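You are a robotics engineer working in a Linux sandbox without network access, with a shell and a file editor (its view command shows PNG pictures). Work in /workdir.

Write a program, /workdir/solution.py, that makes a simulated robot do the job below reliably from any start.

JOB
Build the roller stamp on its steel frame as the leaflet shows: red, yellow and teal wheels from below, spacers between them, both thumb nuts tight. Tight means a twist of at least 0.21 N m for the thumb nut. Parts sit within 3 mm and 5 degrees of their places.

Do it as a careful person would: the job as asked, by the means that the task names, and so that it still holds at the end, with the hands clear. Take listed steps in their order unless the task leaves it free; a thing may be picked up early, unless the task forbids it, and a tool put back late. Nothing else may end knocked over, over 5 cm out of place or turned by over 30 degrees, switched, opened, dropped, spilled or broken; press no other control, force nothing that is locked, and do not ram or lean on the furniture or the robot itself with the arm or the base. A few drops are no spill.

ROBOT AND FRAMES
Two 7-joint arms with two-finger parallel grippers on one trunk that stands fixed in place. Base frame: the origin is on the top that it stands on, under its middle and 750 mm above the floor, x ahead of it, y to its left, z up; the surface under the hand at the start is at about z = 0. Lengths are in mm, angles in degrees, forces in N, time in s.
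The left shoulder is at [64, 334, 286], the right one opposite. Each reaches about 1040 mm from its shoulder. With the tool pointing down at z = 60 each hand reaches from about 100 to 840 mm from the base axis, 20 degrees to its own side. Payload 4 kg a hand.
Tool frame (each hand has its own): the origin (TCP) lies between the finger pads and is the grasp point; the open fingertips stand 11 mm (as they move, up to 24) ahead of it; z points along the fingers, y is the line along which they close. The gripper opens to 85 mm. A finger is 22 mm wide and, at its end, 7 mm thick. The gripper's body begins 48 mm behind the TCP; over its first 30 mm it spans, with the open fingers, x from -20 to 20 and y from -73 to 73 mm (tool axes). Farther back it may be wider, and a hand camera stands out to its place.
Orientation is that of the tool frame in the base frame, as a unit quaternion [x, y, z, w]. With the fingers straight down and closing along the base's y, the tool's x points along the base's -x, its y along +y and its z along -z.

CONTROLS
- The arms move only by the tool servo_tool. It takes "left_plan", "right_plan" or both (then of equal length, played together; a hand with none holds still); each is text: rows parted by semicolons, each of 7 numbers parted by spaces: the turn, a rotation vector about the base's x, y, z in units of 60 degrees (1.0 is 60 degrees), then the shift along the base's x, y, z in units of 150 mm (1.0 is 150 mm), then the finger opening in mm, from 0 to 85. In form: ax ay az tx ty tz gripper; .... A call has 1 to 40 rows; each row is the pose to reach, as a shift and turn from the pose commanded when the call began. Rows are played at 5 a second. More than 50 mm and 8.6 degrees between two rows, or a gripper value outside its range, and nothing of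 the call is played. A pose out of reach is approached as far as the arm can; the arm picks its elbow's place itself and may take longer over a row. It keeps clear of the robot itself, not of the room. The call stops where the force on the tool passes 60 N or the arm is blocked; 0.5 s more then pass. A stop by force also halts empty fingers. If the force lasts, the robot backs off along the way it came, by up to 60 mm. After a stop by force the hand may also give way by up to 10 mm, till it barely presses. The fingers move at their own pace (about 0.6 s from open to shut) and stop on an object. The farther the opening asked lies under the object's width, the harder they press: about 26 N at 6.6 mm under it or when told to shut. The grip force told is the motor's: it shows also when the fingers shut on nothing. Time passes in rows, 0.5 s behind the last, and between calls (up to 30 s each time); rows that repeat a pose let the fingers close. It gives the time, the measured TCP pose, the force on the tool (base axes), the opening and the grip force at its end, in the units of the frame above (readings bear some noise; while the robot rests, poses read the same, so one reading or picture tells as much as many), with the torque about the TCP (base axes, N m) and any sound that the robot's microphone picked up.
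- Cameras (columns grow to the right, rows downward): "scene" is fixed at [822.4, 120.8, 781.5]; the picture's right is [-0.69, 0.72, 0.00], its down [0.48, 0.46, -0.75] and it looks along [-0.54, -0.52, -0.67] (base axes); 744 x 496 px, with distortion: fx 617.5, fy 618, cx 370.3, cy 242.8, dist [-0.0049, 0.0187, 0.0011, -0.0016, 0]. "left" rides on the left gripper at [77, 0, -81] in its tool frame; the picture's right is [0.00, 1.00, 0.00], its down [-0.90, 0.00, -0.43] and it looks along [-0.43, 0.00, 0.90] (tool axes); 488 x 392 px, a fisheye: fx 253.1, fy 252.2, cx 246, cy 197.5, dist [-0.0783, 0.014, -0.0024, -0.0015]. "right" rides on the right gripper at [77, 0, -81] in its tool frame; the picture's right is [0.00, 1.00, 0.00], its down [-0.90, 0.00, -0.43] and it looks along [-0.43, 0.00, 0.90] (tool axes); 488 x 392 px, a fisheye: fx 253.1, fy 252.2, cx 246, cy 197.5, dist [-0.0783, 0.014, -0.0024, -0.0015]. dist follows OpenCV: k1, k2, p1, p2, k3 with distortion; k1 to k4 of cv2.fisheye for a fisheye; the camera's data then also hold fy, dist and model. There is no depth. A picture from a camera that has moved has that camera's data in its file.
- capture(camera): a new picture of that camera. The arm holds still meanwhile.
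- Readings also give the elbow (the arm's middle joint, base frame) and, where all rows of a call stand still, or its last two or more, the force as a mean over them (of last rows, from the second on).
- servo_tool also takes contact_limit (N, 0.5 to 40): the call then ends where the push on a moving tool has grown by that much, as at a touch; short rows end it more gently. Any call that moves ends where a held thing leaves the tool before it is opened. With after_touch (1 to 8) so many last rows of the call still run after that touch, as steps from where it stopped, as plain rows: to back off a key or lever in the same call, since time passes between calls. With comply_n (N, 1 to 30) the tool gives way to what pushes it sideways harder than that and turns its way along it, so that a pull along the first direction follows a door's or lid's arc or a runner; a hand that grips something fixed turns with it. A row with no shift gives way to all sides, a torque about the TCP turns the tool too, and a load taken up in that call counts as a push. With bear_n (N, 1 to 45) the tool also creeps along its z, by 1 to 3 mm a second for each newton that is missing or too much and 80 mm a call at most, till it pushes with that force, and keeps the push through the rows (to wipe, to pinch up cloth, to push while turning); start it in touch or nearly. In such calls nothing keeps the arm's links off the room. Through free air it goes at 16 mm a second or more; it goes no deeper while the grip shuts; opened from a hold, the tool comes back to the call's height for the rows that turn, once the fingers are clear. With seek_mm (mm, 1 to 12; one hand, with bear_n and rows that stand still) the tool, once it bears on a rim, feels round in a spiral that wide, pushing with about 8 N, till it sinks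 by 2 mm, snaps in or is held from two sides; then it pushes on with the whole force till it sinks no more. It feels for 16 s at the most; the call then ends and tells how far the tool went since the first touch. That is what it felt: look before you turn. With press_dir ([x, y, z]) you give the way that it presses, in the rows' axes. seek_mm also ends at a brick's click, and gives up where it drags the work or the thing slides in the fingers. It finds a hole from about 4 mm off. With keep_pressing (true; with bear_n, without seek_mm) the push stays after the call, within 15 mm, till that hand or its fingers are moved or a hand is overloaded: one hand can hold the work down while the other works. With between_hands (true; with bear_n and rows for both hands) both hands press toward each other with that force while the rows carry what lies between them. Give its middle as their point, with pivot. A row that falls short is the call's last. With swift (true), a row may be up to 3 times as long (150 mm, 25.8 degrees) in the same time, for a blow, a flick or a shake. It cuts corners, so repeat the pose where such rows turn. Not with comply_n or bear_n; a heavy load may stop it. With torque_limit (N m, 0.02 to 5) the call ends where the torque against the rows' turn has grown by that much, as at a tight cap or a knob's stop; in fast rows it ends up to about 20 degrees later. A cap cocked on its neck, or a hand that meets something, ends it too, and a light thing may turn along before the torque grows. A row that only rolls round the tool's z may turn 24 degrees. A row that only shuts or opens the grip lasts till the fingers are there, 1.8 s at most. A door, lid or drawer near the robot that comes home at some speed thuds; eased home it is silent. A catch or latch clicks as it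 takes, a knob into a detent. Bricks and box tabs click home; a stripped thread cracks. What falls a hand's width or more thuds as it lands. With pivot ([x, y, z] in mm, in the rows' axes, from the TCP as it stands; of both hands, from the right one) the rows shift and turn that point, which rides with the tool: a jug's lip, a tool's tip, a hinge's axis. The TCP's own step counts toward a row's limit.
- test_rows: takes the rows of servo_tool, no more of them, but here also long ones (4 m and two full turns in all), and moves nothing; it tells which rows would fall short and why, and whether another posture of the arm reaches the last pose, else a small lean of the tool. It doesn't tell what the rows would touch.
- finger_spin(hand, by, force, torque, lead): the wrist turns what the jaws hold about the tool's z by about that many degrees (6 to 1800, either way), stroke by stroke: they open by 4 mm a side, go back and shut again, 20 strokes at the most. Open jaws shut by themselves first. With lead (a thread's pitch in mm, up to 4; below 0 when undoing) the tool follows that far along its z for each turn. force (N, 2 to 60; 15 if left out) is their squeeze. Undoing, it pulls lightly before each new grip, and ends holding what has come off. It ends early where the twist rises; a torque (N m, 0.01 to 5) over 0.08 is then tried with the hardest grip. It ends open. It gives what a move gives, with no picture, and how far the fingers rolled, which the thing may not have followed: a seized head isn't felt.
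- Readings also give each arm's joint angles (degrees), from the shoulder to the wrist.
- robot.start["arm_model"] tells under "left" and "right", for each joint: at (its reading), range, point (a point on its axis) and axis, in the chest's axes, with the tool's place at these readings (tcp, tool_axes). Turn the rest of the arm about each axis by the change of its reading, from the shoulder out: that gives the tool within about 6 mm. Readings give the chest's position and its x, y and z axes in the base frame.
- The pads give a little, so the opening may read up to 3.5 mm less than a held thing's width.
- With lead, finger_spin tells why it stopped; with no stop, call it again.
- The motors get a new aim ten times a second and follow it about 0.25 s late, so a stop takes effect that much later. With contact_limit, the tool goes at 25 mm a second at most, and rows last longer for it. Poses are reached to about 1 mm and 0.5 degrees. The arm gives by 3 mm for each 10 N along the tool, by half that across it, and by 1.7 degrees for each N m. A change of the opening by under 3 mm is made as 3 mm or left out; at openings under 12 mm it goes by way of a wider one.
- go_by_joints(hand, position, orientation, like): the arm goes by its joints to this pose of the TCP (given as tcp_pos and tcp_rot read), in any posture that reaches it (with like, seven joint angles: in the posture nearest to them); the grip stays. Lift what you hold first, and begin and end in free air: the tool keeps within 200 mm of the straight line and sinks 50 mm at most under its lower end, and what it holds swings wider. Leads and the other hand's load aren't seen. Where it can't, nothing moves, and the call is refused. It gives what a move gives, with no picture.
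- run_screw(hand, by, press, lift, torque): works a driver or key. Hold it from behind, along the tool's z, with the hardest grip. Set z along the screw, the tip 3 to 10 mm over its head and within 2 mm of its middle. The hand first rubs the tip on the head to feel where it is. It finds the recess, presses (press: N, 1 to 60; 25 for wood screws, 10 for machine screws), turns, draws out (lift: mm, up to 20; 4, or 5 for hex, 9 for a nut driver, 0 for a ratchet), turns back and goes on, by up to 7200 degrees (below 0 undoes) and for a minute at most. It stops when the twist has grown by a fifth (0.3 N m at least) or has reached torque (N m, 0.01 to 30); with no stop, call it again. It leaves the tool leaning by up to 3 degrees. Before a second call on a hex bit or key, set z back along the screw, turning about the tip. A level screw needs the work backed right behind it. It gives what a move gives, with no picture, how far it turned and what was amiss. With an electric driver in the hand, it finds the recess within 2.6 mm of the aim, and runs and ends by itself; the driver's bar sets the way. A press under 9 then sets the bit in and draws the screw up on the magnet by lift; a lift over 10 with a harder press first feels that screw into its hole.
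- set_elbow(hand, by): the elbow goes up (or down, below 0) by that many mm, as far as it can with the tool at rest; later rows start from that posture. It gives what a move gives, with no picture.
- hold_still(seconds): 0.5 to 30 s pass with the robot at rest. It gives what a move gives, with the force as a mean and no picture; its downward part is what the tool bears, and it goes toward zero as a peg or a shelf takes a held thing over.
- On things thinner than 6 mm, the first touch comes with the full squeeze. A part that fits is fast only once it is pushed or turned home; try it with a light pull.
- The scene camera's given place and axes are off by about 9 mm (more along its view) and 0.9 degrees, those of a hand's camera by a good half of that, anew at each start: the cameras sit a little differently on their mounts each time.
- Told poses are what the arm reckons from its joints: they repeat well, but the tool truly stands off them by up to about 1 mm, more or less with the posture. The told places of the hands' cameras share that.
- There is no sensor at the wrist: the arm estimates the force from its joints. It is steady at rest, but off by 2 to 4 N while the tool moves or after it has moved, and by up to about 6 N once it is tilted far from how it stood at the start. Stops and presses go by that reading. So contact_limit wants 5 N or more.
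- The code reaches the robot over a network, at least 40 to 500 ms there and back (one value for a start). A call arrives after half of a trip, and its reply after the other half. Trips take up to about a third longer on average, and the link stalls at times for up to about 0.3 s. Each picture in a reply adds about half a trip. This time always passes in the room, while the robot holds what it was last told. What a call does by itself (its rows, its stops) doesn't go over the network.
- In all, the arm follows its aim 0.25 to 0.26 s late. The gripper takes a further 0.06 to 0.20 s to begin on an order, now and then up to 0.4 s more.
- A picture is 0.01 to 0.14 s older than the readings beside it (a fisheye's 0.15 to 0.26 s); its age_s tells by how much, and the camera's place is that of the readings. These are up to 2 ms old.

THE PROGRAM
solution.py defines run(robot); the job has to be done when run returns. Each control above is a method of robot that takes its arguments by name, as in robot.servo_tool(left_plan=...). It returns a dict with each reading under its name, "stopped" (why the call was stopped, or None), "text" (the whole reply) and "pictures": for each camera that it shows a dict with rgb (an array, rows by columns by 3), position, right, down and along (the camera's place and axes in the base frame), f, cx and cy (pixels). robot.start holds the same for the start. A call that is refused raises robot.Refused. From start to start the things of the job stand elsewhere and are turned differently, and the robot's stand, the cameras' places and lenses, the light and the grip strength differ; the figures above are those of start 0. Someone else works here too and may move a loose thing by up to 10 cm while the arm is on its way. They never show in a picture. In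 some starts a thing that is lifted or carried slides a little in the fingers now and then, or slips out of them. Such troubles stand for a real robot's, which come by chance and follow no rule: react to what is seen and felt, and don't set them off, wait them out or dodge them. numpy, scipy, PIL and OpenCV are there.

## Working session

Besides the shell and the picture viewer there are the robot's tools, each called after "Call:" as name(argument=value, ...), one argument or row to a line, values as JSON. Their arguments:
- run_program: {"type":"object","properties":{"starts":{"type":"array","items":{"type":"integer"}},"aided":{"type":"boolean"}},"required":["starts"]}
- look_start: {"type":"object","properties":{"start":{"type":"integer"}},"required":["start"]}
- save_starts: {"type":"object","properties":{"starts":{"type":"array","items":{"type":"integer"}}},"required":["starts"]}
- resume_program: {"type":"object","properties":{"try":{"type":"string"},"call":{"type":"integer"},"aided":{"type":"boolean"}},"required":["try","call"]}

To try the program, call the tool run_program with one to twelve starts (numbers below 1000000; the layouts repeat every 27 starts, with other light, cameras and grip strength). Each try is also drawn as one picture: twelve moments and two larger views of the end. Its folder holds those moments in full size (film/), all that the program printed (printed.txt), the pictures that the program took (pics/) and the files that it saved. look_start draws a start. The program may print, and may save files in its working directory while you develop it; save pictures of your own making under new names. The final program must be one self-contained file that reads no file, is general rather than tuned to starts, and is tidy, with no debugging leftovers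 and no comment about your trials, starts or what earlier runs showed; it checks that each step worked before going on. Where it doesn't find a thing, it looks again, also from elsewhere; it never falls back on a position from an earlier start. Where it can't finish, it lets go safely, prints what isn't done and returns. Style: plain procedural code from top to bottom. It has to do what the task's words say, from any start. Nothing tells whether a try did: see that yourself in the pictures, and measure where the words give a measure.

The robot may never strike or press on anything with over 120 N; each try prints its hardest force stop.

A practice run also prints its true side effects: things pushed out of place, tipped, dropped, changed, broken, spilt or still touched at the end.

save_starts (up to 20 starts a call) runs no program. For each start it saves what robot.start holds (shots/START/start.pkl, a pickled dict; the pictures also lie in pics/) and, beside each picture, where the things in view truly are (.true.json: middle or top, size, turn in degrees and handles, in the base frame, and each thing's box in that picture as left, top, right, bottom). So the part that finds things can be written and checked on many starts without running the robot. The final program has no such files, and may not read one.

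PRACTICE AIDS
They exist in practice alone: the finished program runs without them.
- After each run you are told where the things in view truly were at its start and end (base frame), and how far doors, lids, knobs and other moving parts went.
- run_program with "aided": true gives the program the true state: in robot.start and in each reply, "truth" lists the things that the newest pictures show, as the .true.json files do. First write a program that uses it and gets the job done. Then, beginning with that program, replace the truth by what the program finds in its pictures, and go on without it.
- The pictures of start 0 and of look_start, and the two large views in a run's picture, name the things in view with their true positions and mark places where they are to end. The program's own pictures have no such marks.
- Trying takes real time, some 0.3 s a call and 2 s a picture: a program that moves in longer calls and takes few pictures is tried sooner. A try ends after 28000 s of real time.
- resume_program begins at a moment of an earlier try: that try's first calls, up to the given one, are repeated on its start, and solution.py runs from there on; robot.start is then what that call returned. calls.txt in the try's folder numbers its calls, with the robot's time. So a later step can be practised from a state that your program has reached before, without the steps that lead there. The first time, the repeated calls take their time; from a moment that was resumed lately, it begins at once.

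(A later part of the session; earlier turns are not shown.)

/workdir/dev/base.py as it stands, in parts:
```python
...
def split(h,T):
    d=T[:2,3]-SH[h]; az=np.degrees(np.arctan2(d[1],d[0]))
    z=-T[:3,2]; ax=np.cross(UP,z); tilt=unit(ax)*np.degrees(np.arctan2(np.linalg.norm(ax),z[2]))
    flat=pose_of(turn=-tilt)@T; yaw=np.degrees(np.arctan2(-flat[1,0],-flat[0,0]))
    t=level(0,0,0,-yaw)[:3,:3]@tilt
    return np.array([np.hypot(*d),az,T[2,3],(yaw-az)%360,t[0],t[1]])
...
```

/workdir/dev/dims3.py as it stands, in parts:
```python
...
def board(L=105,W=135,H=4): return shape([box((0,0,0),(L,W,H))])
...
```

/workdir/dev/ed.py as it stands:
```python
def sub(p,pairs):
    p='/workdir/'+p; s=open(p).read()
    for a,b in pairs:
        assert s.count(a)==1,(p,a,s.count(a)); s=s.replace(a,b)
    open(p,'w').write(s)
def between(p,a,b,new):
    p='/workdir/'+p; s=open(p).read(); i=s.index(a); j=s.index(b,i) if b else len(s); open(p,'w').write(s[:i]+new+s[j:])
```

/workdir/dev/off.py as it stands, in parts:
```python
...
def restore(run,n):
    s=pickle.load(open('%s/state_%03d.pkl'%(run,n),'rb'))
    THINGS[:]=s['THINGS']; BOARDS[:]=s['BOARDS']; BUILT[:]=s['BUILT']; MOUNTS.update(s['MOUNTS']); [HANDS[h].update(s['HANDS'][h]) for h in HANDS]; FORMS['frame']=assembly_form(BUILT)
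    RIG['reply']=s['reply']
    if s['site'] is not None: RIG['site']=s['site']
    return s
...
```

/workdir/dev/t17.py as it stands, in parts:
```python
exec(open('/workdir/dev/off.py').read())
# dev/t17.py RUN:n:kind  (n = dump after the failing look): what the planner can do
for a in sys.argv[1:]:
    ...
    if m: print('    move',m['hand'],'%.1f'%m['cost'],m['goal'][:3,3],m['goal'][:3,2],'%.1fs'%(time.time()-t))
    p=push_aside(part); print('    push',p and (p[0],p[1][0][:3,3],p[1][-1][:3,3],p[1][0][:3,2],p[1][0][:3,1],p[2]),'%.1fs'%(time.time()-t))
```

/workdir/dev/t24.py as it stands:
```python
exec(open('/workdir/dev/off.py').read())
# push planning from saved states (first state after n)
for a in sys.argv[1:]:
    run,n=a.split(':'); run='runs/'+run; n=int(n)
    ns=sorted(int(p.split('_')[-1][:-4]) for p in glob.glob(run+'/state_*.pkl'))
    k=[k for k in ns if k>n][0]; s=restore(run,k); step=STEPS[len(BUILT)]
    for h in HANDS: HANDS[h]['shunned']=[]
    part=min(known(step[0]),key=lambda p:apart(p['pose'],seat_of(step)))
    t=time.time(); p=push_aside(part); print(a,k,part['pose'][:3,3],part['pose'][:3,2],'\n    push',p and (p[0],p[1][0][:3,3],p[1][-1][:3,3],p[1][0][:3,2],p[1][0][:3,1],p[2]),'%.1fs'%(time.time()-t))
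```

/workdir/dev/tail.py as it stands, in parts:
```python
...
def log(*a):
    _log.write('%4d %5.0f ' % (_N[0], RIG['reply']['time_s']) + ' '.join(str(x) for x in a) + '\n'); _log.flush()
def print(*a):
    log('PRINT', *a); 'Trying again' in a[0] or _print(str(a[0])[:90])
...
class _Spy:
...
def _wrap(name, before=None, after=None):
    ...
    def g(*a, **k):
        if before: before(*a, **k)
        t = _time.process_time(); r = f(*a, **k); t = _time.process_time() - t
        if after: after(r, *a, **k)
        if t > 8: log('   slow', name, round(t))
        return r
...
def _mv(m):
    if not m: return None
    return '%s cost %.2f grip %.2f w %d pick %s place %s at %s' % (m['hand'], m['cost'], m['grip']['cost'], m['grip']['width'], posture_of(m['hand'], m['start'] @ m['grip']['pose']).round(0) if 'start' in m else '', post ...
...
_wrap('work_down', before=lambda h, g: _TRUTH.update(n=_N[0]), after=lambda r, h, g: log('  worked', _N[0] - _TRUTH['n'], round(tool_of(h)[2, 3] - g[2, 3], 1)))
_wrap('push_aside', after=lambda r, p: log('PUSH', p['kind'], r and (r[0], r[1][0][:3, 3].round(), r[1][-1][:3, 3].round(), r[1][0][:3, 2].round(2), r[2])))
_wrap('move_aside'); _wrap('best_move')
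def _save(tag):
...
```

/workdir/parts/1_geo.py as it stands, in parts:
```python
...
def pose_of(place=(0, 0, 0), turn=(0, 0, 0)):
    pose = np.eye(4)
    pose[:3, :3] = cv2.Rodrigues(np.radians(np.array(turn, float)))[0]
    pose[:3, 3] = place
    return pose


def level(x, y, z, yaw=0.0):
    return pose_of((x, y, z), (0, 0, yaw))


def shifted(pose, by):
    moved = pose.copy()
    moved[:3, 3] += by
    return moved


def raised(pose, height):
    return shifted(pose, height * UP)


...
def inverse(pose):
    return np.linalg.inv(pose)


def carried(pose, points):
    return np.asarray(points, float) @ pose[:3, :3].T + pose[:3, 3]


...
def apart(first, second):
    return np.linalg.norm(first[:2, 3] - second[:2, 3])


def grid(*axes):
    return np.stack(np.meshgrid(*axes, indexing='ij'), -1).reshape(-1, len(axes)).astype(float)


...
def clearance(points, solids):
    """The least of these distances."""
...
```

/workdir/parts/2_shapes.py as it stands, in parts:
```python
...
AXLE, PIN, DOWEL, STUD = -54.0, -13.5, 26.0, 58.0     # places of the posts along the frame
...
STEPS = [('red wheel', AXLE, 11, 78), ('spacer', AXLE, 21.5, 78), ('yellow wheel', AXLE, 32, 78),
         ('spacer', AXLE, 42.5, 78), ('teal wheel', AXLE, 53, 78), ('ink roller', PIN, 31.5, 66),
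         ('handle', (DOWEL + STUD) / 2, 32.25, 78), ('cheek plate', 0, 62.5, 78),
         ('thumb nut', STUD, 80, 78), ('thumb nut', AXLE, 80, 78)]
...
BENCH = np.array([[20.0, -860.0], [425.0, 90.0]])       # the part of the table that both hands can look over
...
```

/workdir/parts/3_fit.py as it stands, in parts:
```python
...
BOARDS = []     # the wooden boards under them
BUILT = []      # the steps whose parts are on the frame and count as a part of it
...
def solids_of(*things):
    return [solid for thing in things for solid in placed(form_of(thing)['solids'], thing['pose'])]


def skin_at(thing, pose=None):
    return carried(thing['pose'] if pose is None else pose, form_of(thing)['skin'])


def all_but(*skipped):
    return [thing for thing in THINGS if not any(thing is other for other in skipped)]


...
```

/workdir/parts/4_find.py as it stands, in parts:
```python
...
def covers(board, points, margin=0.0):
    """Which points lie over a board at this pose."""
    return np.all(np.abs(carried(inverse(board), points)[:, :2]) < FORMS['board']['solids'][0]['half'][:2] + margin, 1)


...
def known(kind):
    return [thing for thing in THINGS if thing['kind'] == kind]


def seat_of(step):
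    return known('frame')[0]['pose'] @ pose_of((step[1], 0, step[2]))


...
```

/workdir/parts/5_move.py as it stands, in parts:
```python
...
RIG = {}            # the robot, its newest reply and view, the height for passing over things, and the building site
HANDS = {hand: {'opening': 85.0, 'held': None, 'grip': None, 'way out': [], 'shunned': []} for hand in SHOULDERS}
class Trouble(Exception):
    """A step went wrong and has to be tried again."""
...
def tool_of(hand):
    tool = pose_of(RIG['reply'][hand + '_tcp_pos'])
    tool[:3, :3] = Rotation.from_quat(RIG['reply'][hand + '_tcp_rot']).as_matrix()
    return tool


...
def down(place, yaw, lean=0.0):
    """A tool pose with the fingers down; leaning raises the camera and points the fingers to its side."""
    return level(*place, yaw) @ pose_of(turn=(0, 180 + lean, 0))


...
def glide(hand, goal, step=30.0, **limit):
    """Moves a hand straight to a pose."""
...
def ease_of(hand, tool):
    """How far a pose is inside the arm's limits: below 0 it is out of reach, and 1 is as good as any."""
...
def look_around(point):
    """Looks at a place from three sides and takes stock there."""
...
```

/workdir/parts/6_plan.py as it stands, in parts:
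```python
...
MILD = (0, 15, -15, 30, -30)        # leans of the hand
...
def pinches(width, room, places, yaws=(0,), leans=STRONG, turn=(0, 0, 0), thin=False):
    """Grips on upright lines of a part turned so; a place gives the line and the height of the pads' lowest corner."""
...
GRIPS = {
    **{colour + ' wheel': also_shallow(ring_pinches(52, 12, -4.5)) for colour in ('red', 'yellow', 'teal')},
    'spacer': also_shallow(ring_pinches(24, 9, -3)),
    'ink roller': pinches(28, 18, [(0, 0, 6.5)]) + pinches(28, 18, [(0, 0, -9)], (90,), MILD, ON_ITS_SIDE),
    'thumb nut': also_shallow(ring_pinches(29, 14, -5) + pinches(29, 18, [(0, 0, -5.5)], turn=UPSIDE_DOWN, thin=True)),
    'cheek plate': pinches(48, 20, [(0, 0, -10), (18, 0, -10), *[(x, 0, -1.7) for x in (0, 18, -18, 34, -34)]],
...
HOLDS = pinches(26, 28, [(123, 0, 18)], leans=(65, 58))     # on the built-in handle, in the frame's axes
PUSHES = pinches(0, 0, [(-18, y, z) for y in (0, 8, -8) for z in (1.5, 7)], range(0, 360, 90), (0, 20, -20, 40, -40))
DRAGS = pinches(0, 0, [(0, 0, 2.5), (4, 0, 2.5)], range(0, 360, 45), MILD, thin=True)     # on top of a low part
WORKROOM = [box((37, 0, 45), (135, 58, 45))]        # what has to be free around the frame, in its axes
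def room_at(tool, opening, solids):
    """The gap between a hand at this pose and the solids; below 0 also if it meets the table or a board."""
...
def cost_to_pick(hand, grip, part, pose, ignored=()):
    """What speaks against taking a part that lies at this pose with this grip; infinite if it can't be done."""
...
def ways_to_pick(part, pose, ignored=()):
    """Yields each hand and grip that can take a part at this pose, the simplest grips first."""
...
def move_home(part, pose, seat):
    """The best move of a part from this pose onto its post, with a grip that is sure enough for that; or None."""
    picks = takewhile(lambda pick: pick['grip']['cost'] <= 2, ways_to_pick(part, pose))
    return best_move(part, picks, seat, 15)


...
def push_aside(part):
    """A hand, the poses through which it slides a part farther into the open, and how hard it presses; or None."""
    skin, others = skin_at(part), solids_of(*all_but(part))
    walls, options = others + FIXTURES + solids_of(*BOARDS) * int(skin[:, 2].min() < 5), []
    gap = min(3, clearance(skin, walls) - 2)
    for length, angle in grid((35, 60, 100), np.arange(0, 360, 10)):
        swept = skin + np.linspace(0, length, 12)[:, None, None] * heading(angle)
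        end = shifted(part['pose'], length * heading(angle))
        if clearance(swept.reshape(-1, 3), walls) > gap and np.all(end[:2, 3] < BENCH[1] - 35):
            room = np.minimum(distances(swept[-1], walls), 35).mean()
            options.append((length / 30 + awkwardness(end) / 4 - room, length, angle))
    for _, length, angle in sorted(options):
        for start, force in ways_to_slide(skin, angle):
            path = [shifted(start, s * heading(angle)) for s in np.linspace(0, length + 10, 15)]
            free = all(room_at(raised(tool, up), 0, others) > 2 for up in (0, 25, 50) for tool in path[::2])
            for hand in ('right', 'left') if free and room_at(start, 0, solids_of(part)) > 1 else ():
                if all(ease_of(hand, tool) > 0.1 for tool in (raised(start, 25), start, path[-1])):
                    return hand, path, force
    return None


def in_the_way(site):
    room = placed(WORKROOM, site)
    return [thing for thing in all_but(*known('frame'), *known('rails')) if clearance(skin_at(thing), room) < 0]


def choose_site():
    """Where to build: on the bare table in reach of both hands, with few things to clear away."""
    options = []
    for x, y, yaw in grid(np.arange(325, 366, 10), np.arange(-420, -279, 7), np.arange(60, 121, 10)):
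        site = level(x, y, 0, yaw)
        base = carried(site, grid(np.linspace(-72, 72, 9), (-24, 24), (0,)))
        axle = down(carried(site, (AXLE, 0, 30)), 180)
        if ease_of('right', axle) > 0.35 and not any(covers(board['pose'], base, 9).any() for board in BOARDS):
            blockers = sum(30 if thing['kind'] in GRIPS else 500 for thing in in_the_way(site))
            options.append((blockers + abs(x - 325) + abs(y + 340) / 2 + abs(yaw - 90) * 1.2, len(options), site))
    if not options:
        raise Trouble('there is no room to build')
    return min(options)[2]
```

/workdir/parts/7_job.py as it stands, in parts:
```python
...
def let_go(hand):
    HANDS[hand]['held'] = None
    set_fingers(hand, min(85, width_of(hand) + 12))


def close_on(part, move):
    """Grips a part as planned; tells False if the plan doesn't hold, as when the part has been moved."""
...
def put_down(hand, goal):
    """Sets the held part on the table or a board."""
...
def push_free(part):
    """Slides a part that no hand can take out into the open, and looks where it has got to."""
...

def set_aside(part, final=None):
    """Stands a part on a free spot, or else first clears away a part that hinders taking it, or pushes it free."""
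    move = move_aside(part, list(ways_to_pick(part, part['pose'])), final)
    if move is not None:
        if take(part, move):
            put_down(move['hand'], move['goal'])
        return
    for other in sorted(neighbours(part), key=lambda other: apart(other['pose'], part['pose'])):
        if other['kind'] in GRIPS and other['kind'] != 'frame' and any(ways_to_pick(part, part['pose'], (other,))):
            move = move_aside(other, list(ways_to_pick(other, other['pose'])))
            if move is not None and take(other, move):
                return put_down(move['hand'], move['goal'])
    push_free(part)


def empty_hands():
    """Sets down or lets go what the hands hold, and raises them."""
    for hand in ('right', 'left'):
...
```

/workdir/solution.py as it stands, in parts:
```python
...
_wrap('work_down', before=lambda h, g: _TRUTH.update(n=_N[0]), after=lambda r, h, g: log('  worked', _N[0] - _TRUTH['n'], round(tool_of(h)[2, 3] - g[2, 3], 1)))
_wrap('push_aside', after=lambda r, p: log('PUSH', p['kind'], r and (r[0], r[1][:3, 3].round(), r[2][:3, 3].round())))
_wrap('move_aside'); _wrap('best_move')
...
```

```bash
cd /workdir; cat > /tmp/e2.py <<'EOF'
exec(open('/workdir/dev/ed.py').read())
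sub('parts/6_plan.py',[
("""DRAGS = pinches(0, 0, [(0, 0, 2.5), (4, 0, 2.5)], range(0, 360, 45), MILD, thin=True)     # on top of a low part""",
"""DRAGS = pinches(0, 0, [(0, 0, 2.5), (6, 0, 2.5)], range(0, 360, 30), (0, 10, -10, 20, -20), thin=True)"""),
("""            free = all(room_at(raised(tool, up), 0, others) > 2 for up in (0, 25, 50) for tool in path[::2])
            for hand in ('right', 'left') if free and room_at(start, 0, solids_of(part)) > 1 else ():
""","""            free = all(room_at(raised(tool, up), 0, others) > 2 for tool in path[::2] for up in (0, 25, 50))
            for hand in ('right', 'left') if free and room_at(start, 0, solids_of(part)) > 1 else ():
"""),
])
EOF
python3 /tmp/e2.py; python3 dev/t24.py 034_start95:379 035_start96:509 035_start96:470; dev/lg 035_start96 440 510 170 | grep -v "firm\|  \. "; dev/res fast 034_start95:383 035_start96:514
```

```text
034_start95:379 383 [ 292.35 -325.24    9.94] [-0.51 -0.08  0.86] 
    push None 32.3s
035_start96:509 514 [ 306.9  -235.99    7.  ] [0. 0. 1.] 
    push ('left', array([ 298.27, -236.04,   41.71]), array([ 253.95, -243.86,   41.71]), array([ 0.16, -0.06, -0.98]), array([-0.34, -0.94,  0.  ]), {'bear_n': 9, 'press_dir': [0, 0, -1]}) 0.4s
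035_start96:470 472 [ 294.49 -314.75    9.35] [-0.35 -0.01  0.94] 
    push ('left', array([ 286.26, -311.75,   48.76]), array([ 247.29, -289.25,   48.76]), array([ 0.17,  0.  , -0.98]), array([-0., -1.,  0.]), {'bear_n': 9, 'press_dir': [0, 0, -1]}) 1.0s
 446 797 SURVEY missing [] [0.62, 0.65] [[0.8, -3.9, -9.5, 0.0, 0.1, -0.4], [6.6, 2.8, -4.9, -0.0, 0.5, -0.1]]
 446 797 thumb nut [295.6 -314.9 9.4] yaw -1.4 tilt 20.5 q 0.90 m 0.75 n 533 LEANS
 446 797 slow survey 9
 446 797 TAKE thumb nut left cost 5.52 grip 2.10 w 29 pick [-80. 663. 34. 23. 63. 271.] place [-63. 468. 60. 0. 36. 192.] at [270. -88. 15.]
 448 814 . go_by_joints right {'position': [250.0, -730.0, 260.0], 'orientation': [0.766044443118978, -0.6427876096865394, -4.690669376351366e-17, -3.9359389436709925e-17
 454 827 follow True 1 thumb nut [294.4 -314.7 9.4] yaw -1.4 tilt 20.5 q 0.62 m 0.61 n 67 LEANS ERR [-1.6 0.3 0.4] tilt 20/21
 459 835 follow True 1 thumb nut [294.5 -314.7 9.4] yaw -1.4 tilt 20.5 q 0.70 m 0.68 n 72 LEANS ERR [-1.5 0.3 0.4] tilt 20/21
 463 840 . left {'cl': 8} [276.6, -314.4, 51.2] F [-0.7, -0.7, 1.1] w 46.7 left hand out of reach, approached as far as the arm can: row 2 (row 2: the arm would meet the 
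 464 841 . left {'cl': 8} [276.5, -314.8, 51.9] F [-0.6, -0.7, 1.3] w 46.7 left hand out of reach, approached as far as the arm can: row 1 (row 1: the arm would meet the 
 464 842 PRINT Trying again: the left hand met something on its way
 465 844 AROUND [276. -315. 52.]
 476 871 missing []
 476 871 PUSH thumb nut ('left', array([283., -282., 29.]), array([283., -327., 29.]))
 476 871 slow push_aside 22
 481 915 . left {'cl': 15} [282.9, -311.5, 29.7] F [-1.6, 0.2, 1.2] w 0.0 left hand out of reach, approached as far as the arm can: row 7 (row 7: the arm would meet the o
 482 919 AROUND [283. -357. 29.]
 492 946 missing []
 492 946 PUSH thumb nut ('left', array([284., -368., 27.]), array([284., -258., 27.]))
 492 946 slow push_aside 10
 499 988 AROUND [284. -228. 27.]
 509 1015 missing []
 509 1015 PUSH thumb nut None
 509 1015 slow push_aside 13
 509 1015 PRINT Trying again: no hand can take the thumb nut
 510 1037 AROUND [284. -230. 154.]
```

```bash
cd /workdir; cat > /tmp/e2.py <<'EOF'
exec(open('/workdir/dev/ed.py').read())
sub('parts/6_plan.py',[
("""[(0, 0, 2.5), (6, 0, 2.5)], range(0, 360, 30)""","""[(x, 0, 2.5) for x in (0, 5, 10)], range(0, 360, 30)"""),
])
EOF
python3 /tmp/e2.py; python3 dev/t24.py 034_start95:379 035_start96:509 035_start96:470; dev/res fast 034_start95:383 035_start96:514
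```

```text
034_start95:379 383 [ 292.35 -325.24    9.94] [-0.51 -0.08  0.86] 
    push ('left', array([ 279.45, -323.03,   51.18]), array([ 235.13, -315.22,   51.18]), array([ 0.17, -0.03, -0.98]), array([-0.17, -0.98,  0.  ]), {'bear_n': 9, 'press_dir': [0, 0, -1]}) 3.3s
035_start96:509 514 [ 306.9  -235.99    7.  ] [0. 0. 1.] 
    push ('left', array([ 297.05, -237.73,   40.16]), array([ 252.74, -245.54,   40.16]), array([-0.,  0., -1.]), array([-0.98, -0.17,  0.  ]), {'bear_n': 9, 'press_dir': [0, 0, -1]}) 0.7s
035_start96:470 472 [ 294.49 -314.75    9.35] [-0.35 -0.01  0.94] 
    push ('left', array([ 286.45, -306.09,   48.76]), array([ 251.45, -245.47,   48.76]), array([ 0.17, -0.  , -0.98]), array([-0., -1.,  0.]), {'bear_n': 9, 'press_dir': [0, 0, -1]}) 0.8s
```

Call:
resume_program(
  try="034_start95",
  call=383,
  aided=true,
)

```text
start 95: the program ran to its end; ended at 1300 s after 167 calls; force stops 0; side effects: none; picture: runs/039_start95/film.png
truly, at the start (base frame, mm): roller frame middle [229.0, -320.0, 39.0], turned -33.0 degrees; red pattern wheel middle [229.0, -539.0, 14.0], turned -24.0 degrees; yellow pattern wheel middle [126.0, -623.0, 14.0], turned 51.0 degrees; teal pattern wheel middle [213.0, -637.0, 14.0], turned 1.0 degrees; spacer middle [297.0, -669.0, 13.0], turned -99.0 degrees; spacer middle [307.0, -608.0, 13.0], turned -99.0 degrees; ink roller middle [318.0, -541.0, 35.0], turned -99.0 degrees; roller handle middle [210.0, -159.0, 35.0], turned 57.0 degrees; cheek plate middle [119.0, -78.0, 20.0], turned 91.0 degrees; thumb nut middle [288.0, -115.0, 15.0], turned -89.0 degrees; thumb nut middle [287.0, -35.0, 15.0], turned -89.0 degrees; wheel board middle [221.0, -588.0, 4.0], turned 81.0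 degrees; blue pattern wheel middle [142.0, -524.0, 14.0], turned 1.0 degrees; leaflet middle [-122.0, -673.0, 133.0], turned 80.0 degrees; handle board middle [199.0, -77.0, 9.0], turned 91.0 degrees
truly, at the end (base frame, mm): roller frame middle [323.0, -341.0, 39.0], turned 91.0 degrees; red pattern wheel middle [324.0, -395.0, 11.0], turned 8.0 degrees; yellow pattern wheel middle [325.0, -395.0, 32.0], turned -9.0 degrees; teal pattern wheel middle [325.0, -395.0, 53.0], turned 122.0 degrees; ink roller middle [324.0, -354.0, 32.0], turned 142.0 degrees; roller handle middle [323.0, -260.0, 32.0], turned 90.0 degrees; cheek plate middle [323.0, -341.0, 62.0], turned 91.0 degrees; thumb nut middle [325.0, -395.0, 80.0], turned -144.0 degrees; thumb nut middle [322.0, -283.0, 80.0], turned -12.0 degrees; wheel board middle [221.0, -588.0, 4.0], turned 81.0 degrees; blue pattern wheel middle [142.0, -524.0, 14.0], turned 1.0 degrees; napkin middle [159.0, 188.0, 20.0], its own corners [[187.0, 268.0, 0.0], [286.0, 162.0, 0.0], [122.0, 57.0, 0.0], [19.0, 144.0, 0.0]], 36% lying open; leaflet middle [-122.0, -673.0, 133.0], turned 80.0 degrees
The roller stamp is built and both thumb nuts are tight.
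```

Call:
resume_program(
  try="035_start96",
  call=514,
  aided=true,
)

```text
start 96: the program ran to its end; ended at 1890 s after 169 calls; force stops 0; side effects: none; picture: runs/040_start96/film.png
truly, at the start (base frame, mm): roller frame middle [173.0, -344.0, 39.0], turned 71.0 degrees; red pattern wheel middle [203.0, -609.0, 14.0], turned -8.0 degrees; yellow pattern wheel middle [127.0, -718.0, 14.0], turned 67.0 degrees; teal pattern wheel middle [214.0, -708.0, 14.0], turned 17.0 degrees; spacer middle [311.0, -694.0, 13.0], turned 179.0 degrees; spacer middle [296.0, -655.0, 13.0], turned -83.0 degrees; ink roller middle [302.0, -594.0, 35.0], turned -173.0 degrees; roller handle middle [311.0, -245.0, 14.0], turned -15.0 degrees; cheek plate middle [177.0, -95.0, 20.0], turned 92.0 degrees; thumb nut middle [347.0, -129.0, 15.0], turned -88.0 degrees; thumb nut middle [344.0, -49.0, 15.0], turned -88.0 degrees; wheel board middle [208.0, -659.0, 4.0], turned 97.0 degrees; blue pattern wheel middle [115.0, -619.0, 14.0], turned 17.0 degrees; leaflet middle [-102.0, -607.0, 133.0], turned 91.0 degrees; handle board middle [257.0, -92.0, 9.0], turned 92.0 degrees
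truly, at the end (base frame, mm): roller frame middle [329.0, -343.0, 39.0], turned 89.0 degrees; red pattern wheel middle [328.0, -398.0, 11.0], turned 120.0 degrees; yellow pattern wheel middle [328.0, -397.0, 32.0], turned -9.0 degrees; teal pattern wheel middle [329.0, -397.0, 53.0], turned -75.0 degrees; ink roller middle [329.0, -357.0, 32.0], turned 171.0 degrees; roller handle middle [330.0, -263.0, 32.0], turned 89.0 degrees; cheek plate middle [329.0, -344.0, 62.0], turned 90.0 degrees; thumb nut middle [313.0, -245.0, 7.0], turned -153.0 degrees; thumb nut middle [330.0, -285.0, 80.0], turned -98.0 degrees; ink dauber middle [367.0, 430.0, 26.0], turned -90.0 degrees; square printing block middle [300.0, 425.0, 23.0], turned -86.0 degrees; wheel board middle [208.0, -659.0, 4.0], turned 97.0 degrees; violet fabric ink bottle middle [230.0, 428.0, 31.0], turned 80.0 degrees; blue pattern wheel middle [115.0, -619.0, 14.0], turned 17.0 degrees; round printing block middle [160.0, 430.0, 23.0], turned -90.0 degrees; green fabric ink bottle middle [92.0, 425.0, 31.0], turned 80.0 degrees
Giving up, as it keeps going wrong. Not done:
```

```bash
cd /workdir; dev/lg 039_start95 383 470 230 | grep -v "firm\|slow"; echo; dev/lg 040_start96 514 600 230 | grep -v "firm\|slow"
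```

```text
 383 787 ==== WORK add_part (('thumb nut', -54.0, 80, 78),)
 383 787 PUSH thumb nut ('left', array([279., -323., 51.]), array([235., -315., 51.]), array([0.2, -0. , -1. ]), {'bear_n': 9, 'press_dir': [0, 0, -1]})
 391 818 PRINT Trying again: the left arm fell short of its aim
 393 822 AROUND [240. -318. 25.]
 401 838 missing []
 401 838 PUSH thumb nut ('left', array([280., -323., 50.]), array([235., -315., 50.]), array([0.2, -0. , -1. ]), {'bear_n': 9, 'press_dir': [0, 0, -1]})
 407 867 PRINT Trying again: the left arm fell short of its aim
 409 871 AROUND [240. -318. 25.]
 417 887 missing []
 417 887 PUSH thumb nut ('left', array([279., -329., 50.]), array([237., -344., 50.]), array([0.2, -0. , -1. ]), {'bear_n': 9, 'press_dir': [0, 0, -1]})
 423 916 AROUND [223. -350. 50.]
 447 972 SURVEY missing [] [0.7, 0.61] [[3.1, 1.9, -2.2, 0.1, -0.6, -0.4], [3.1, -5.4, -9.9, 0.6, -0.2, 0.1]]
 447 972 thumb nut [290.7 -324.9 9.8] yaw -1.2 tilt 23.9 q 0.97 m 0.81 n 539 LEANS
 447 972 missing []
 447 972 PUSH thumb nut ('left', array([278., -322., 50.]), array([236., -307., 50.]), array([0.2, 0. , -1. ]), {'bear_n': 9, 'press_dir': [0, 0, -1]})
 453 1006 AROUND [222. -301. 50.]
 461 1021 tumbled thumb nut [280.4 -319.7 14.7] yaw -111.5 tilt 90.0 q 0.83 m 0.76 n 167 ERR [0.4 0.3 0.7] tilt 90/90
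 461 1021 missing []
 461 1021 PUSH thumb nut ('left', array([272., -352., 25.]), array([272., -242., 25.]), array([-0., 0., -1.]), {'cl': 15})
 466 1058 AROUND [272. -227. 25.]

 514 1048 ==== WORK add_part (('thumb nut', -54.0, 80, 78),)
 514 1048 PUSH thumb nut ('left', array([297., -238., 40.]), array([253., -246., 40.]), array([-0., 0., -1.]), {'bear_n': 9, 'press_dir': [0, 0, -1]})
 516 1054 . go_by_joints right {'position': [250.0, -730.0, 260.0], 'orientation': [0.766044443118978, -0.6427876096865394, -4.690669376351366e-17, -3.9359389436709925e-17], 'like': [np.float64(-64.59228189105153), 20, 0, 90, 0, n
 521 1077 AROUND [238. -248. 40.]
 531 1104 missing []
 531 1104 PUSH thumb nut ('left', array([298., -239., 40.]), array([254., -246., 40.]), array([-0., 0., -1.]), {'bear_n': 9, 'press_dir': [0, 0, -1]})
 537 1133 PRINT Trying again: the left arm fell short of its aim
 539 1137 AROUND [259. -246. 24.]
 549 1162 missing []
 549 1162 PUSH thumb nut ('left', array([296., -237., 42.]), array([252., -245., 42.]), array([0.1, -0.1, -1. ]), {'bear_n': 9, 'press_dir': [0, 0, -1]})
 555 1192 AROUND [237. -247. 42.]
 565 1219 missing []
 565 1219 PUSH thumb nut ('left', array([298., -238., 42.]), array([253., -238., 42.]), array([0.1, -0.1, -1. ]), {'bear_n': 9, 'press_dir': [0, 0, -1]})
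 567 1230 . go_by_joints right {'position': [250.0, -730.0, 260.0], 'orientation': [0.766044443118978, -0.6427876096865394, -4.690669376351366e-17, -3.9359389436709925e-17], 'like': [np.float64(-64.59228189105153), 20, 0, 90, 0, n
 572 1250 PRINT Trying again: the left arm fell short of its aim
 574 1254 AROUND [256. -238. 26.]
 584 1281 missing []
 584 1281 PUSH thumb nut ('left', array([301., -234., 42.]), array([267., -205., 42.]), array([0.2, -0. , -1. ]), {'bear_n': 9, 'press_dir': [0, 0, -1]})
 590 1325 AROUND [255. -196. 42.]
```

```bash
cd /workdir; cp dev/old/parts_038/*.py parts/; cat > /tmp/e3.py <<'EOF'
exec(open('/workdir/dev/ed.py').read())
sub('dev/tail.py',[("r and (r[0], r[1][0][:3, 3].round(), r[1][-1][:3, 3].round(), r[1][0][:3, 2].round(2), r[2])","r and (r[0], r[1][:3, 3].round(), r[2][:3, 3].round())"),
("_wrap('move_aside'); ","_wrap('slide_stamp', before=lambda m: log('SLIDE', _mv(m))); _wrap('move_aside'); ")])
sub('dev/t17.py',[("p and (p[0],p[1][0][:3,3],p[1][-1][:3,3],p[1][0][:3,2],p[1][0][:3,1],p[2])","p and (p[0],p[1][:3,3],p[2][:3,3],p[1][:3,2])")])
sub('dev/ev',[("('PUSH','NOTICED'","('PUSH','SLIDE','NOTICED'")])
sub('parts/6_plan.py',[
("""PUSHES = pinches(""","""SLIDES = pinches(48, 20, [(0, 0, 54), (-12, 0, 54)], (0, 180), MILD)        # across the built-in cheek plate
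PUSHES = pinches("""),
])
between('parts/6_plan.py','def choose_site():',None,'''def workable(site):
    """Whether the frame would stand on the bare table and in easy reach of the right hand at this pose."""
    base = carried(site, grid(np.linspace(-72, 72, 9), (-24, 24), (0,)))
    on_table = site[0, 3] < BENCH[1, 0] - 50 and not any(covers(board['pose'], base, 9).any() for board in BOARDS)
    return on_table and ease_of('right', down(carried(site, (AXLE, 0, 30)), 180)) > 0.35


def choose_site():
    """Where to build: in reach of both hands, with few things to clear away."""
    options = []
    for x, y, yaw in grid(np.arange(325, 366, 10), np.arange(-420, -279, 7), np.arange(60, 121, 10)):
        site = level(x, y, 0, yaw)
        if workable(site):
            blockers = sum(30 if thing['kind'] in GRIPS else 500 for thing in in_the_way(site))
            options.append((blockers + abs(x - 325) + abs(y + 340) / 2 + abs(yaw - 90) * 1.2, len(options), site))
    if not options:
        raise Trouble('there is no room to build')
    return min(options)[2]


def move_from(nut):
    """A move of the right hand that slides the stamp sideways from a nut which lies close to it; or None."""
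    frame = known('frame')[0]
    side = np.sign(carried(inverse(frame['pose']), nut['pose'][:3, 3])[1])
    site = frame['pose'] @ pose_of((0, -35 * side, 0))
    if clearance(skin_at(nut), solids_of(frame)) > 25 or not workable(site) \\
            or clearance(skin_at(frame, site), solids_of(*all_but(frame, nut))) < 5:
        return None
    picks = [{'hand': 'right', 'grip': grip, 'start': frame['pose'], 'goal': site,
              'cost': grip['cost'] + cost_to_pick('right', grip, frame, frame['pose'])} for grip in SLIDES]
    return min((pick for pick in picks if pick['cost'] < np.inf), key=lambda pick: pick['cost'], default=None)

''')
sub('parts/7_job.py',[
('''def set_aside(part, final=None):
    """Stands a part on a free spot, or else first clears away a part that hinders taking it, or pushes it free."""
''','''def slide_stamp(move):
    """Draws the stamp over the table by its cheek plate, and looks at the place that it has left."""
    frame = known('frame')[0]
    if close_on(frame, move):
        grip = inverse(frame['pose']) @ tool_of('right')
        glide('right', move['goal'] @ grip, step=4, contact_limit=25)
        frame['pose'] = RIG['site'] = level(*move['goal'][:3, 3] * 0) @ tool_of('right') @ inverse(grip)
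        let_go('right')
        look_around(move['start'][:3, 3])


def set_aside(part, final=None):
    """Stands a part on a free spot, or else first clears away what hinders taking it, or pushes it free."""
'''),
('''                return put_down(move['hand'], move['goal'])
    push_free(part)
''','''                return put_down(move['hand'], move['goal'])
    move = move_from(part) if part['kind'] == 'thumb nut' and BUILT else None
    if move is not None:
        return slide_stamp(move)
    push_free(part)
'''),
('''        grip = inverse(frame['pose']) @ tool_of('right')
        glide('right', move['goal'] @ grip, step=4, contact_limit=25)
        frame['pose'] = RIG['site'] = level(*move['goal'][:3, 3] * 0) @ tool_of('right') @ inverse(grip)
''','''        start = tool_of('right')
        glide('right', shifted(start, (move['goal'] - move['start'])[:3, 3]), step=4, contact_limit=25)
        frame['pose'] = RIG['site'] = shifted(frame['pose'], (tool_of('right') - start)[:3, 3] * (1, 1, 0))
'''),
])
EOF
python3 /tmp/e3.py; cat > dev/t24.py <<'EOF'
exec(open('/workdir/dev/off.py').read())
# stamp slide planning from saved states (first state after n)
for a in sys.argv[1:]:
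    run,n=a.split(':'); run='runs/'+run; n=int(n)
    ns=sorted(int(p.split('_')[-1][:-4]) for p in glob.glob(run+'/state_*.pkl'))
    k=[k for k in ns if k>n][0]; s=restore(run,k); step=STEPS[len(BUILT)]
    for h in HANDS: HANDS[h]['shunned']=[]
    part=min(known(step[0]),key=lambda p:apart(p['pose'],seat_of(step)))
    m=move_from(part); print(a,k,part['pose'][:3,3],m and (m['cost'],m['goal'][:3,3],(m['start']@m['grip']['pose'])[:3,3]))
    if m:
        known('frame')[0]['pose']=m['goal']; picks=list(ways_to_pick(part,part['pose'])); print('   then picks',sorted((round(float(p['cost']),1),p['hand'][0]) for p in picks)[:3], 'home', bool(move_home(part,part['pose'],seat_of(step))))
        f=known('frame')[0]; print('   holds',[ (round(room_at(f['pose'] @ g['pose'], g['opening'], solids_of(*all_but(f,part))),1), round(ease_of('left',f['pose']@g['pose']),2)) for g in HOLDS])
EOF
python3 dev/t24.py 034_start95:379 035_start96:509 035_start96:470; dev/res 034_start95:383 035_start96:514
```

```text
034_start95:379 383 [ 292.35 -325.24    9.94] (np.float64(0.0), array([ 358.36, -339.85,   -0.  ]), array([ 323.37, -340.45,   75.16]))
   then picks [(1.2, 'l'), (1.3, 'l'), (1.4, 'l')] home True
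   holds [(60.0, np.float64(-8.72)), (60.0, np.float64(-7.35))]
035_start96:509 514 [ 306.9  -235.99    7.  ] (np.float64(0.0), array([ 364.39, -343.15,    0.  ]), array([ 329.39, -342.98,   75.16]))
   then picks [(0.0, 'l'), (0.4, 'l'), (0.8, 'l')] home True
   holds [(60.0, np.float64(-8.54)), (60.0, np.float64(-7.22))]
035_start96:470 472 [ 294.49 -314.75    9.35] (np.float64(0.0), array([ 363.34, -343.51,    0.  ]), array([ 328.34, -343.21,   75.16]))
   then picks [(0.7, 'l'), (0.7, 'l'), (0.8, 'l')] home True
   holds [(60.0, np.float64(-8.53)), (60.0, np.float64(-7.22))]
```

Call:
resume_program(
  try="034_start95",
  call=383,
  aided=true,
)

```text
start 95: the program ran to its end; ended at 1462 s after 198 calls; force stops 0; side effects: none; picture: runs/041_start95/film.png
truly, at the start (base frame, mm): roller frame middle [229.0, -320.0, 39.0], turned -33.0 degrees; red pattern wheel middle [229.0, -539.0, 14.0], turned -24.0 degrees; yellow pattern wheel middle [126.0, -623.0, 14.0], turned 51.0 degrees; teal pattern wheel middle [213.0, -637.0, 14.0], turned 1.0 degrees; spacer middle [297.0, -669.0, 13.0], turned -99.0 degrees; spacer middle [307.0, -608.0, 13.0], turned -99.0 degrees; ink roller middle [318.0, -541.0, 35.0], turned -99.0 degrees; roller handle middle [210.0, -159.0, 35.0], turned 57.0 degrees; cheek plate middle [119.0, -78.0, 20.0], turned 91.0 degrees; thumb nut middle [288.0, -115.0, 15.0], turned -89.0 degrees; thumb nut middle [287.0, -35.0, 15.0], turned -89.0 degrees; wheel board middle [221.0, -588.0, 4.0], turned 81.0 degrees; blue pattern wheel middle [142.0, -524.0, 14.0], turned 1.0 degrees; leaflet middle [-122.0, -673.0, 133.0], turned 80.0 degrees; handle board middle [199.0, -77.0, 9.0], turned 91.0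 degrees
truly, at the end (base frame, mm): roller frame middle [358.0, -340.0, 39.0], turned 91.0 degrees; red pattern wheel middle [358.0, -394.0, 11.0], turned 7.0 degrees; yellow pattern wheel middle [358.0, -393.0, 32.0], turned -9.0 degrees; teal pattern wheel middle [358.0, -393.0, 53.0], turned 121.0 degrees; ink roller middle [358.0, -353.0, 32.0], turned 142.0 degrees; roller handle middle [357.0, -259.0, 32.0], turned 91.0 degrees; cheek plate middle [358.0, -340.0, 62.0], turned 91.0 degrees; thumb nut middle [358.0, -394.0, 72.0], turned -96.0 degrees; thumb nut middle [357.0, -282.0, 73.0], turned -111.0 degrees; wheel board middle [221.0, -588.0, 4.0], turned 81.0 degrees; blue pattern wheel middle [142.0, -524.0, 14.0], turned 1.0 degrees; napkin middle [159.0, 188.0, 20.0], its own corners [[187.0, 268.0, 0.0], [286.0, 162.0, 0.0], [122.0, 57.0, 0.0], [19.0, 144.0, 0.0]], 36% lying open; leaflet middle [-122.0, -673.0, 133.0], turned 80.0 degrees
The roller stamp is built and both thumb nuts are tight.
```

Call:
resume_program(
  try="035_start96",
  call=514,
  aided=true,
)

```text
start 96: the program ran to its end; ended at 1966 s after 320 calls; force stops 0; side effects: none; picture: runs/042_start96/film.png
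truly, at the start (base frame, mm): roller frame middle [173.0, -344.0, 39.0], turned 71.0 degrees; red pattern wheel middle [203.0, -609.0, 14.0], turned -8.0 degrees; yellow pattern wheel middle [127.0, -718.0, 14.0], turned 67.0 degrees; teal pattern wheel middle [214.0, -708.0, 14.0], turned 17.0 degrees; spacer middle [311.0, -694.0, 13.0], turned 179.0 degrees; spacer middle [296.0, -655.0, 13.0], turned -83.0 degrees; ink roller middle [302.0, -594.0, 35.0], turned -173.0 degrees; roller handle middle [311.0, -245.0, 14.0], turned -15.0 degrees; cheek plate middle [177.0, -95.0, 20.0], turned 92.0 degrees; thumb nut middle [347.0, -129.0, 15.0], turned -88.0 degrees; thumb nut middle [344.0, -49.0, 15.0], turned -88.0 degrees; wheel board middle [208.0, -659.0, 4.0], turned 97.0 degrees; blue pattern wheel middle [115.0, -619.0, 14.0], turned 17.0 degrees; leaflet middle [-102.0, -607.0, 133.0], turned 91.0 degrees; handle board middle [257.0, -92.0, 9.0], turned 92.0 degrees
truly, at the end (base frame, mm): roller frame middle [357.0, -343.0, 39.0], turned 86.0 degrees; red pattern wheel middle [354.0, -397.0, 11.0], turned 118.0 degrees; yellow pattern wheel middle [354.0, -397.0, 32.0], turned -12.0 degrees; teal pattern wheel middle [355.0, -397.0, 53.0], turned -77.0 degrees; ink roller middle [357.0, -357.0, 32.0], turned 168.0 degrees; roller handle middle [361.0, -262.0, 32.0], turned 88.0 degrees; cheek plate middle [358.0, -343.0, 62.0], turned 86.0 degrees; thumb nut middle [354.0, -397.0, 72.0], turned 176.0 degrees; thumb nut middle [361.0, -286.0, 72.0], turned 149.0 degrees; ink dauber middle [367.0, 430.0, 26.0], turned -90.0 degrees; square printing block middle [300.0, 425.0, 23.0], turned -86.0 degrees; wheel board middle [208.0, -659.0, 4.0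], turned 97.0 degrees; violet fabric ink bottle middle [230.0, 428.0, 31.0], turned 80.0 degrees; blue pattern wheel middle [115.0, -619.0, 14.0], turned 17.0 degrees; round printing block middle [160.0, 430.0, 23.0], turned -90.0 degrees; green fabric ink bottle middle [92.0, 425.0, 31.0], turned 80.0 degrees
The roller stamp is built and both thumb nuts are tight.
```

```bash
cd /workdir; dev/ev 041_start95 042_start96; dev/lg 041_start95 383 425 200 | grep -v "firm\|slow"; echo; dev/lg 042_start96 514 700 200 | grep -v "firm\|slow"
```

```text
95 | 383:SLIDE; real 1114 cpu 31
96 | 514:SLIDE; 710:!a thumb nut does not come tight(nutR); real 1218 cpu 56
 383 787 ==== WORK add_part (('thumb nut', -54.0, 80, 78),)
 383 787 SLIDE right cost 0.00 grip 0.00 w 48 pick [-2. 264. 99. 0. 21. 87.] place [-2. 299. 99. 0. 24. 87.] at [358. -340. -0.]
 388 793 follow True 1 frame [323. -340.2 -0. ] yaw 91.1 q 0.73 m 0.60 n 342 ERR [0. 0.8 -0. ] dyaw 0.1
 393 800 follow True 1 frame [323. -340.3 -0. ] yaw 91.1 q 0.70 m 0.58 n 342 ERR [0. 0.7 -0. ] dyaw 0.1
 400 814 AROUND [323. -340. -0.]
 408 830 missing []
 408 830 TAKE thumb nut left cost 1.32 grip 0.80 w 29 pick [-78. 643. 32. 23. 53. 102.] place [-67. 674. 105. -3. 54. 189.] at [358. -394. 80.]
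 415 846 follow True 1 thumb nut [298.9 -324.8 7. ] yaw 166.6 q 0.82 m 0.81 n 58 ERR [-0.1 0.2 0. ]
 420 855 follow True 1 thumb nut [298.7 -325.1 7. ] yaw 166.6 q 0.70 m 0.69 n 66 ERR [-0.3 -0.1 0. ]

 514 1048 ==== WORK add_part (('thumb nut', -54.0, 80, 78),)
 514 1048 SLIDE right cost 0.00 grip 0.00 w 48 pick [-3. 270. 99. 0. 21. 88.] place [-2. 305. 99. 0. 25. 88.] at [364. -343. 0.]
 516 1054 . go_by_joints right {'position': [250.0, -730.0, 260.0], 'orientation': [0.766044443118978, -0.6427876096865394, -4.690669376351366e-17, -3.9359389436709925e-17], 'like': [np.float64(-64.59
 522 1069 follow True 1 frame [329.8 -343.7 0. ] yaw 89.6 q 0.77 m 0.64 n 338 ERR [0.8 -0.7 0. ] dyaw 0.6
 527 1075 follow True 1 frame [330.1 -343.7 0. ] yaw 89.7 q 0.76 m 0.63 n 337 ERR [1.1 -0.7 0. ] dyaw 0.7
 532 1086 AROUND [329. -343. 0.]
 540 1100 missing []
 540 1100 TAKE thumb nut right cost 1.20 grip 0.00 w 29 pick [21. 264. 49. -0. 8. 216.] place [-12. 311. 122. 0. 30. 153.] at [363. -397. 80.]
 545 1110 follow True 1 thumb nut [305.9 -235.5 7. ] yaw 165.0 q 0.87 m 0.85 n 70 ERR [-1.1 0.5 0. ]
 550 1118 follow True 1 thumb nut [305. -235.5 7. ] yaw 165.0 q 0.78 m 0.76 n 72 ERR [-2. 0.5 0. ]
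 557 1129 took True 30.0 [-0.2 0.2 -0.3]
 559 1132 grip True [-0.3 0. 0. ] [-0. -0. 0.] ERR [-1.6 -0.8 -0.1] tilt 0/2
 561 1134 grip True [0.1 -0.1 0. ] [-0. 0. 0.] ERR [-1.2 -1.2 -0. ] tilt 0/1
 561 1134 follow True 2 frame [362.1 -342.9 0. ] yaw 90.2 q 0.68 m 0.56 n 1114 ERR [-0.9 0.1 0. ] dyaw 0.2
 564 1139 . right {'cl': 5} [362.7, -395.7, 102.5] F [0.3, 1.9, -0.2] w 30.0 touch 5
 568 1144 . right {'cl': 5} [363.8, -396.2, 102.5] F [-0.2, 0.1, -0.7] w 30.0 touch 4
 572 1149 . right {'cl': 5} [363.1, -395.8, 102.6] F [0.8, -0.9, 0.0] w 30.0 touch 4
 575 1154 . right {'cl': 5} [361.4, -395.2, 102.6] F [0.7, -0.7, 0.9] w 30.0 touch 5
 577 1158 worked 0 -0.6
 577 1158 thread True [360.3 -396.7 79.4] seat [362.3 -396.9 80. ]
 581 1161 follow True 2 frame [361.8 -342.1 0. ] yaw 89.9 q 0.63 m 0.52 n 1167 ERR [-0.2 -0.1 0. ] dyaw 0.9
 581 1161 follow True 2 thumb nut [361.7 -396.3 81.8] yaw 90.2 q 0.70 m 0.64 n 144 ERR [0.7 -0.3 1.8]
 581 1161 ==== WORK tighten_nuts ([0.36, 0.31, 0.27],)
 588 1177 follow True 1 frame [360.5 -343. 0. ] yaw 90.3 q 0.67 m 0.56 n 478 ERR [-1.5 -1. 0. ] dyaw 1.3
 591 1180 follow True 1 frame [360.9 -343.3 0. ] yaw 90.2 q 0.67 m 0.56 n 477 ERR [-1.1 -1.3 0. ] dyaw 1.2
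 599 1200 follow True 1 frame [363.6 -342. 0. ] yaw 89.3 q 0.53 m 0.44 n 416 ERR [1.6 0. 0. ] dyaw 0.3
 599 1200 nut 58.0 [364.3 -283.9 80.1] post [364.3 -284. ] ERR [1.3 0.1 0.1]
 606 1209 . finger_spin right {'by': 1800, 'lead': 1.25, 'torque': 0.36} [363.4, -284.3, 96.2] F [-0.6, 0.4, -1.0] w 44.1 fingers rolled: 1030.0 | strokes: 6
 613 1291 follow True 2 frame [362.8 -341.5 0. ] yaw 90.2 q 0.56 m 0.46 n 1076 ERR [0.8 1.5 0. ] dyaw 1.2
 613 1291 nut 58.0 [362.6 -283.6 78.7] post [362.6 -283.5] ERR [-0.4 1.4 2.7]
 621 1302 . finger_spin right {'by': 1800, 'lead': 1.25, 'torque': 0.36} [363.6, -284.9, 94.6] F [1.0, -1.6, 1.1] w 42.0 fingers rolled: 1030.0 | strokes: 6
 628 1384 follow True 2 frame [363. -342.3 0. ] yaw 89.5 q 0.49 m 0.40 n 1084 ERR [1. 0.7 0. ] dyaw 0.5
 628 1384 nut 58.0 [363.5 -284.3 73.8] post [363.5 -284.3] ERR [0.5 0.7 0.8]
 636 1394 . finger_spin right {'by': 400, 'lead': 1.25, 'torque': 0.36} [362.6, -285.1, 92.1] F [-0.8, -1.3, -0.5] w 42.0 the twist at the wrist rose to the torque asked for fingers rolled: 161.0 | st
 640 1415 follow True 2 frame [361.8 -343.4 0. ] yaw 89.0 q 0.59 m 0.50 n 1054 ERR [-0.2 0.6 0. ]
 640 1415 nut 58.0 [362.8 -285.5 73.8] post [362.8 -285.4] ERR [-0.2 0.5 1.8]
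 642 1422 follow True 2 frame [362. -343.1 0. ] yaw 89.0 q 0.54 m 0.45 n 981 ERR [-0. 0.9 0. ]
 642 1422 nut 58.0 [363.1 -285.1 74.1] post [362.9 -285.2] ERR [0.1 0.9 2.1]
 650 1433 . finger_spin right {'by': 1800, 'lead': 1.25, 'torque': 0.36} [363.6, -285.1, 93.8] F [0.6, 0.5, 0.8] w 45.2 the twist at the wrist rose to the torque asked for fingers rolled: 31.0 | strok
 654 1451 follow True 2 frame [363. -342.5 0. ] yaw 89.8 q 0.58 m 0.48 n 987 ERR [1. 1.5 0. ] dyaw 0.8
 654 1451 nut 58.0 [363.3 -284.5 74.1] post [363.2 -284.5] ERR [0.3 1.5 2.1]
 656 1455 follow True 2 frame [362.9 -342.6 0. ] yaw 89.7 q 0.55 m 0.46 n 922 ERR [0.9 1.4 0. ] dyaw 0.7
 656 1455 nut 58.0 [363.3 -284.5 74.1] post [363.2 -284.6] ERR [0.3 1.5 2.1]
 664 1466 . finger_spin right {'by': 1800, 'lead': 1.25, 'torque': 0.36} [363.2, -285.0, 93.4] F [-0.7, -0.2, -0.8] w 43.5 the twist at the wrist rose to the torque asked for fingers rolled: 1.0 | str
 668 1481 follow True 2 frame [363.1 -342.7 0. ] yaw 90.2 q 0.57 m 0.47 n 650 ERR [2.1 0.3 0. ] dyaw 1.2
 668 1481 nut 58.0 [363.1 -284.7 74.1] post [362.9 -284.7] ERR [1.1 0.3 2.1]
 670 1485 follow True 2 frame [362.6 -342.8 0. ] yaw 89.6 q 0.56 m 0.46 n 760 ERR [1.6 0.2 0. ] dyaw 0.6
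 670 1485 nut 58.0 [363.1 -284.7 74. ] post [363. -284.8] ERR [1.1 0.3 2. ]
 678 1496 . finger_spin right {'by': 1800, 'lead': 1.25, 'torque': 0.36} [362.2, -284.8, 92.8] F [-1.2, -1.5, 1.2] w 43.1 the twist at the wrist rose to the torque asked for fingers rolled: 2.0 | stro
 682 1511 follow True 2 frame [362.3 -343. 0. ] yaw 89.5 q 0.57 m 0.47 n 756 ERR [1.3 1. 0. ] dyaw 0.5
 682 1511 nut 58.0 [362.8 -284.9 74. ] post [362.7 -285. ] ERR [0.8 1.1 2. ]
 684 1514 follow True 2 frame [362.4 -342.9 0. ] yaw 89.5 q 0.57 m 0.47 n 791 ERR [1.4 1.1 0. ] dyaw 0.5
 684 1514 nut 58.0 [363. -284.8 74. ] post [362.9 -284.9] ERR [1. 1.2 2. ]
 692 1525 . finger_spin right {'by': 1800, 'lead': 1.25, 'torque': 0.36} [362.8, -284.9, 92.9] F [0.0, -0.4, -0.7] w 42.0 the twist at the wrist rose to the torque asked for fingers rolled: 2.0 | stro
 696 1540 follow True 2 frame [363.3 -342.8 0. ] yaw 90.3 q 0.56 m 0.46 n 682 ERR [2.3 1.2 0. ] dyaw 1.3
 696 1540 nut 58.0 [363.2 -284.7 74.1] post [363.1 -284.8] ERR [1.2 1.3 2.1]
 698 1543 follow True 2 frame [362.7 -342.7 0. ] yaw 89.4 q 0.55 m 0.46 n 771 ERR [1.7 1.3 0. ] dyaw 0.4
 698 1543 nut 58.0 [363.3 -284.7 73.9] post [363.2 -284.7] ERR [1.3 1.3 1.9]
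```

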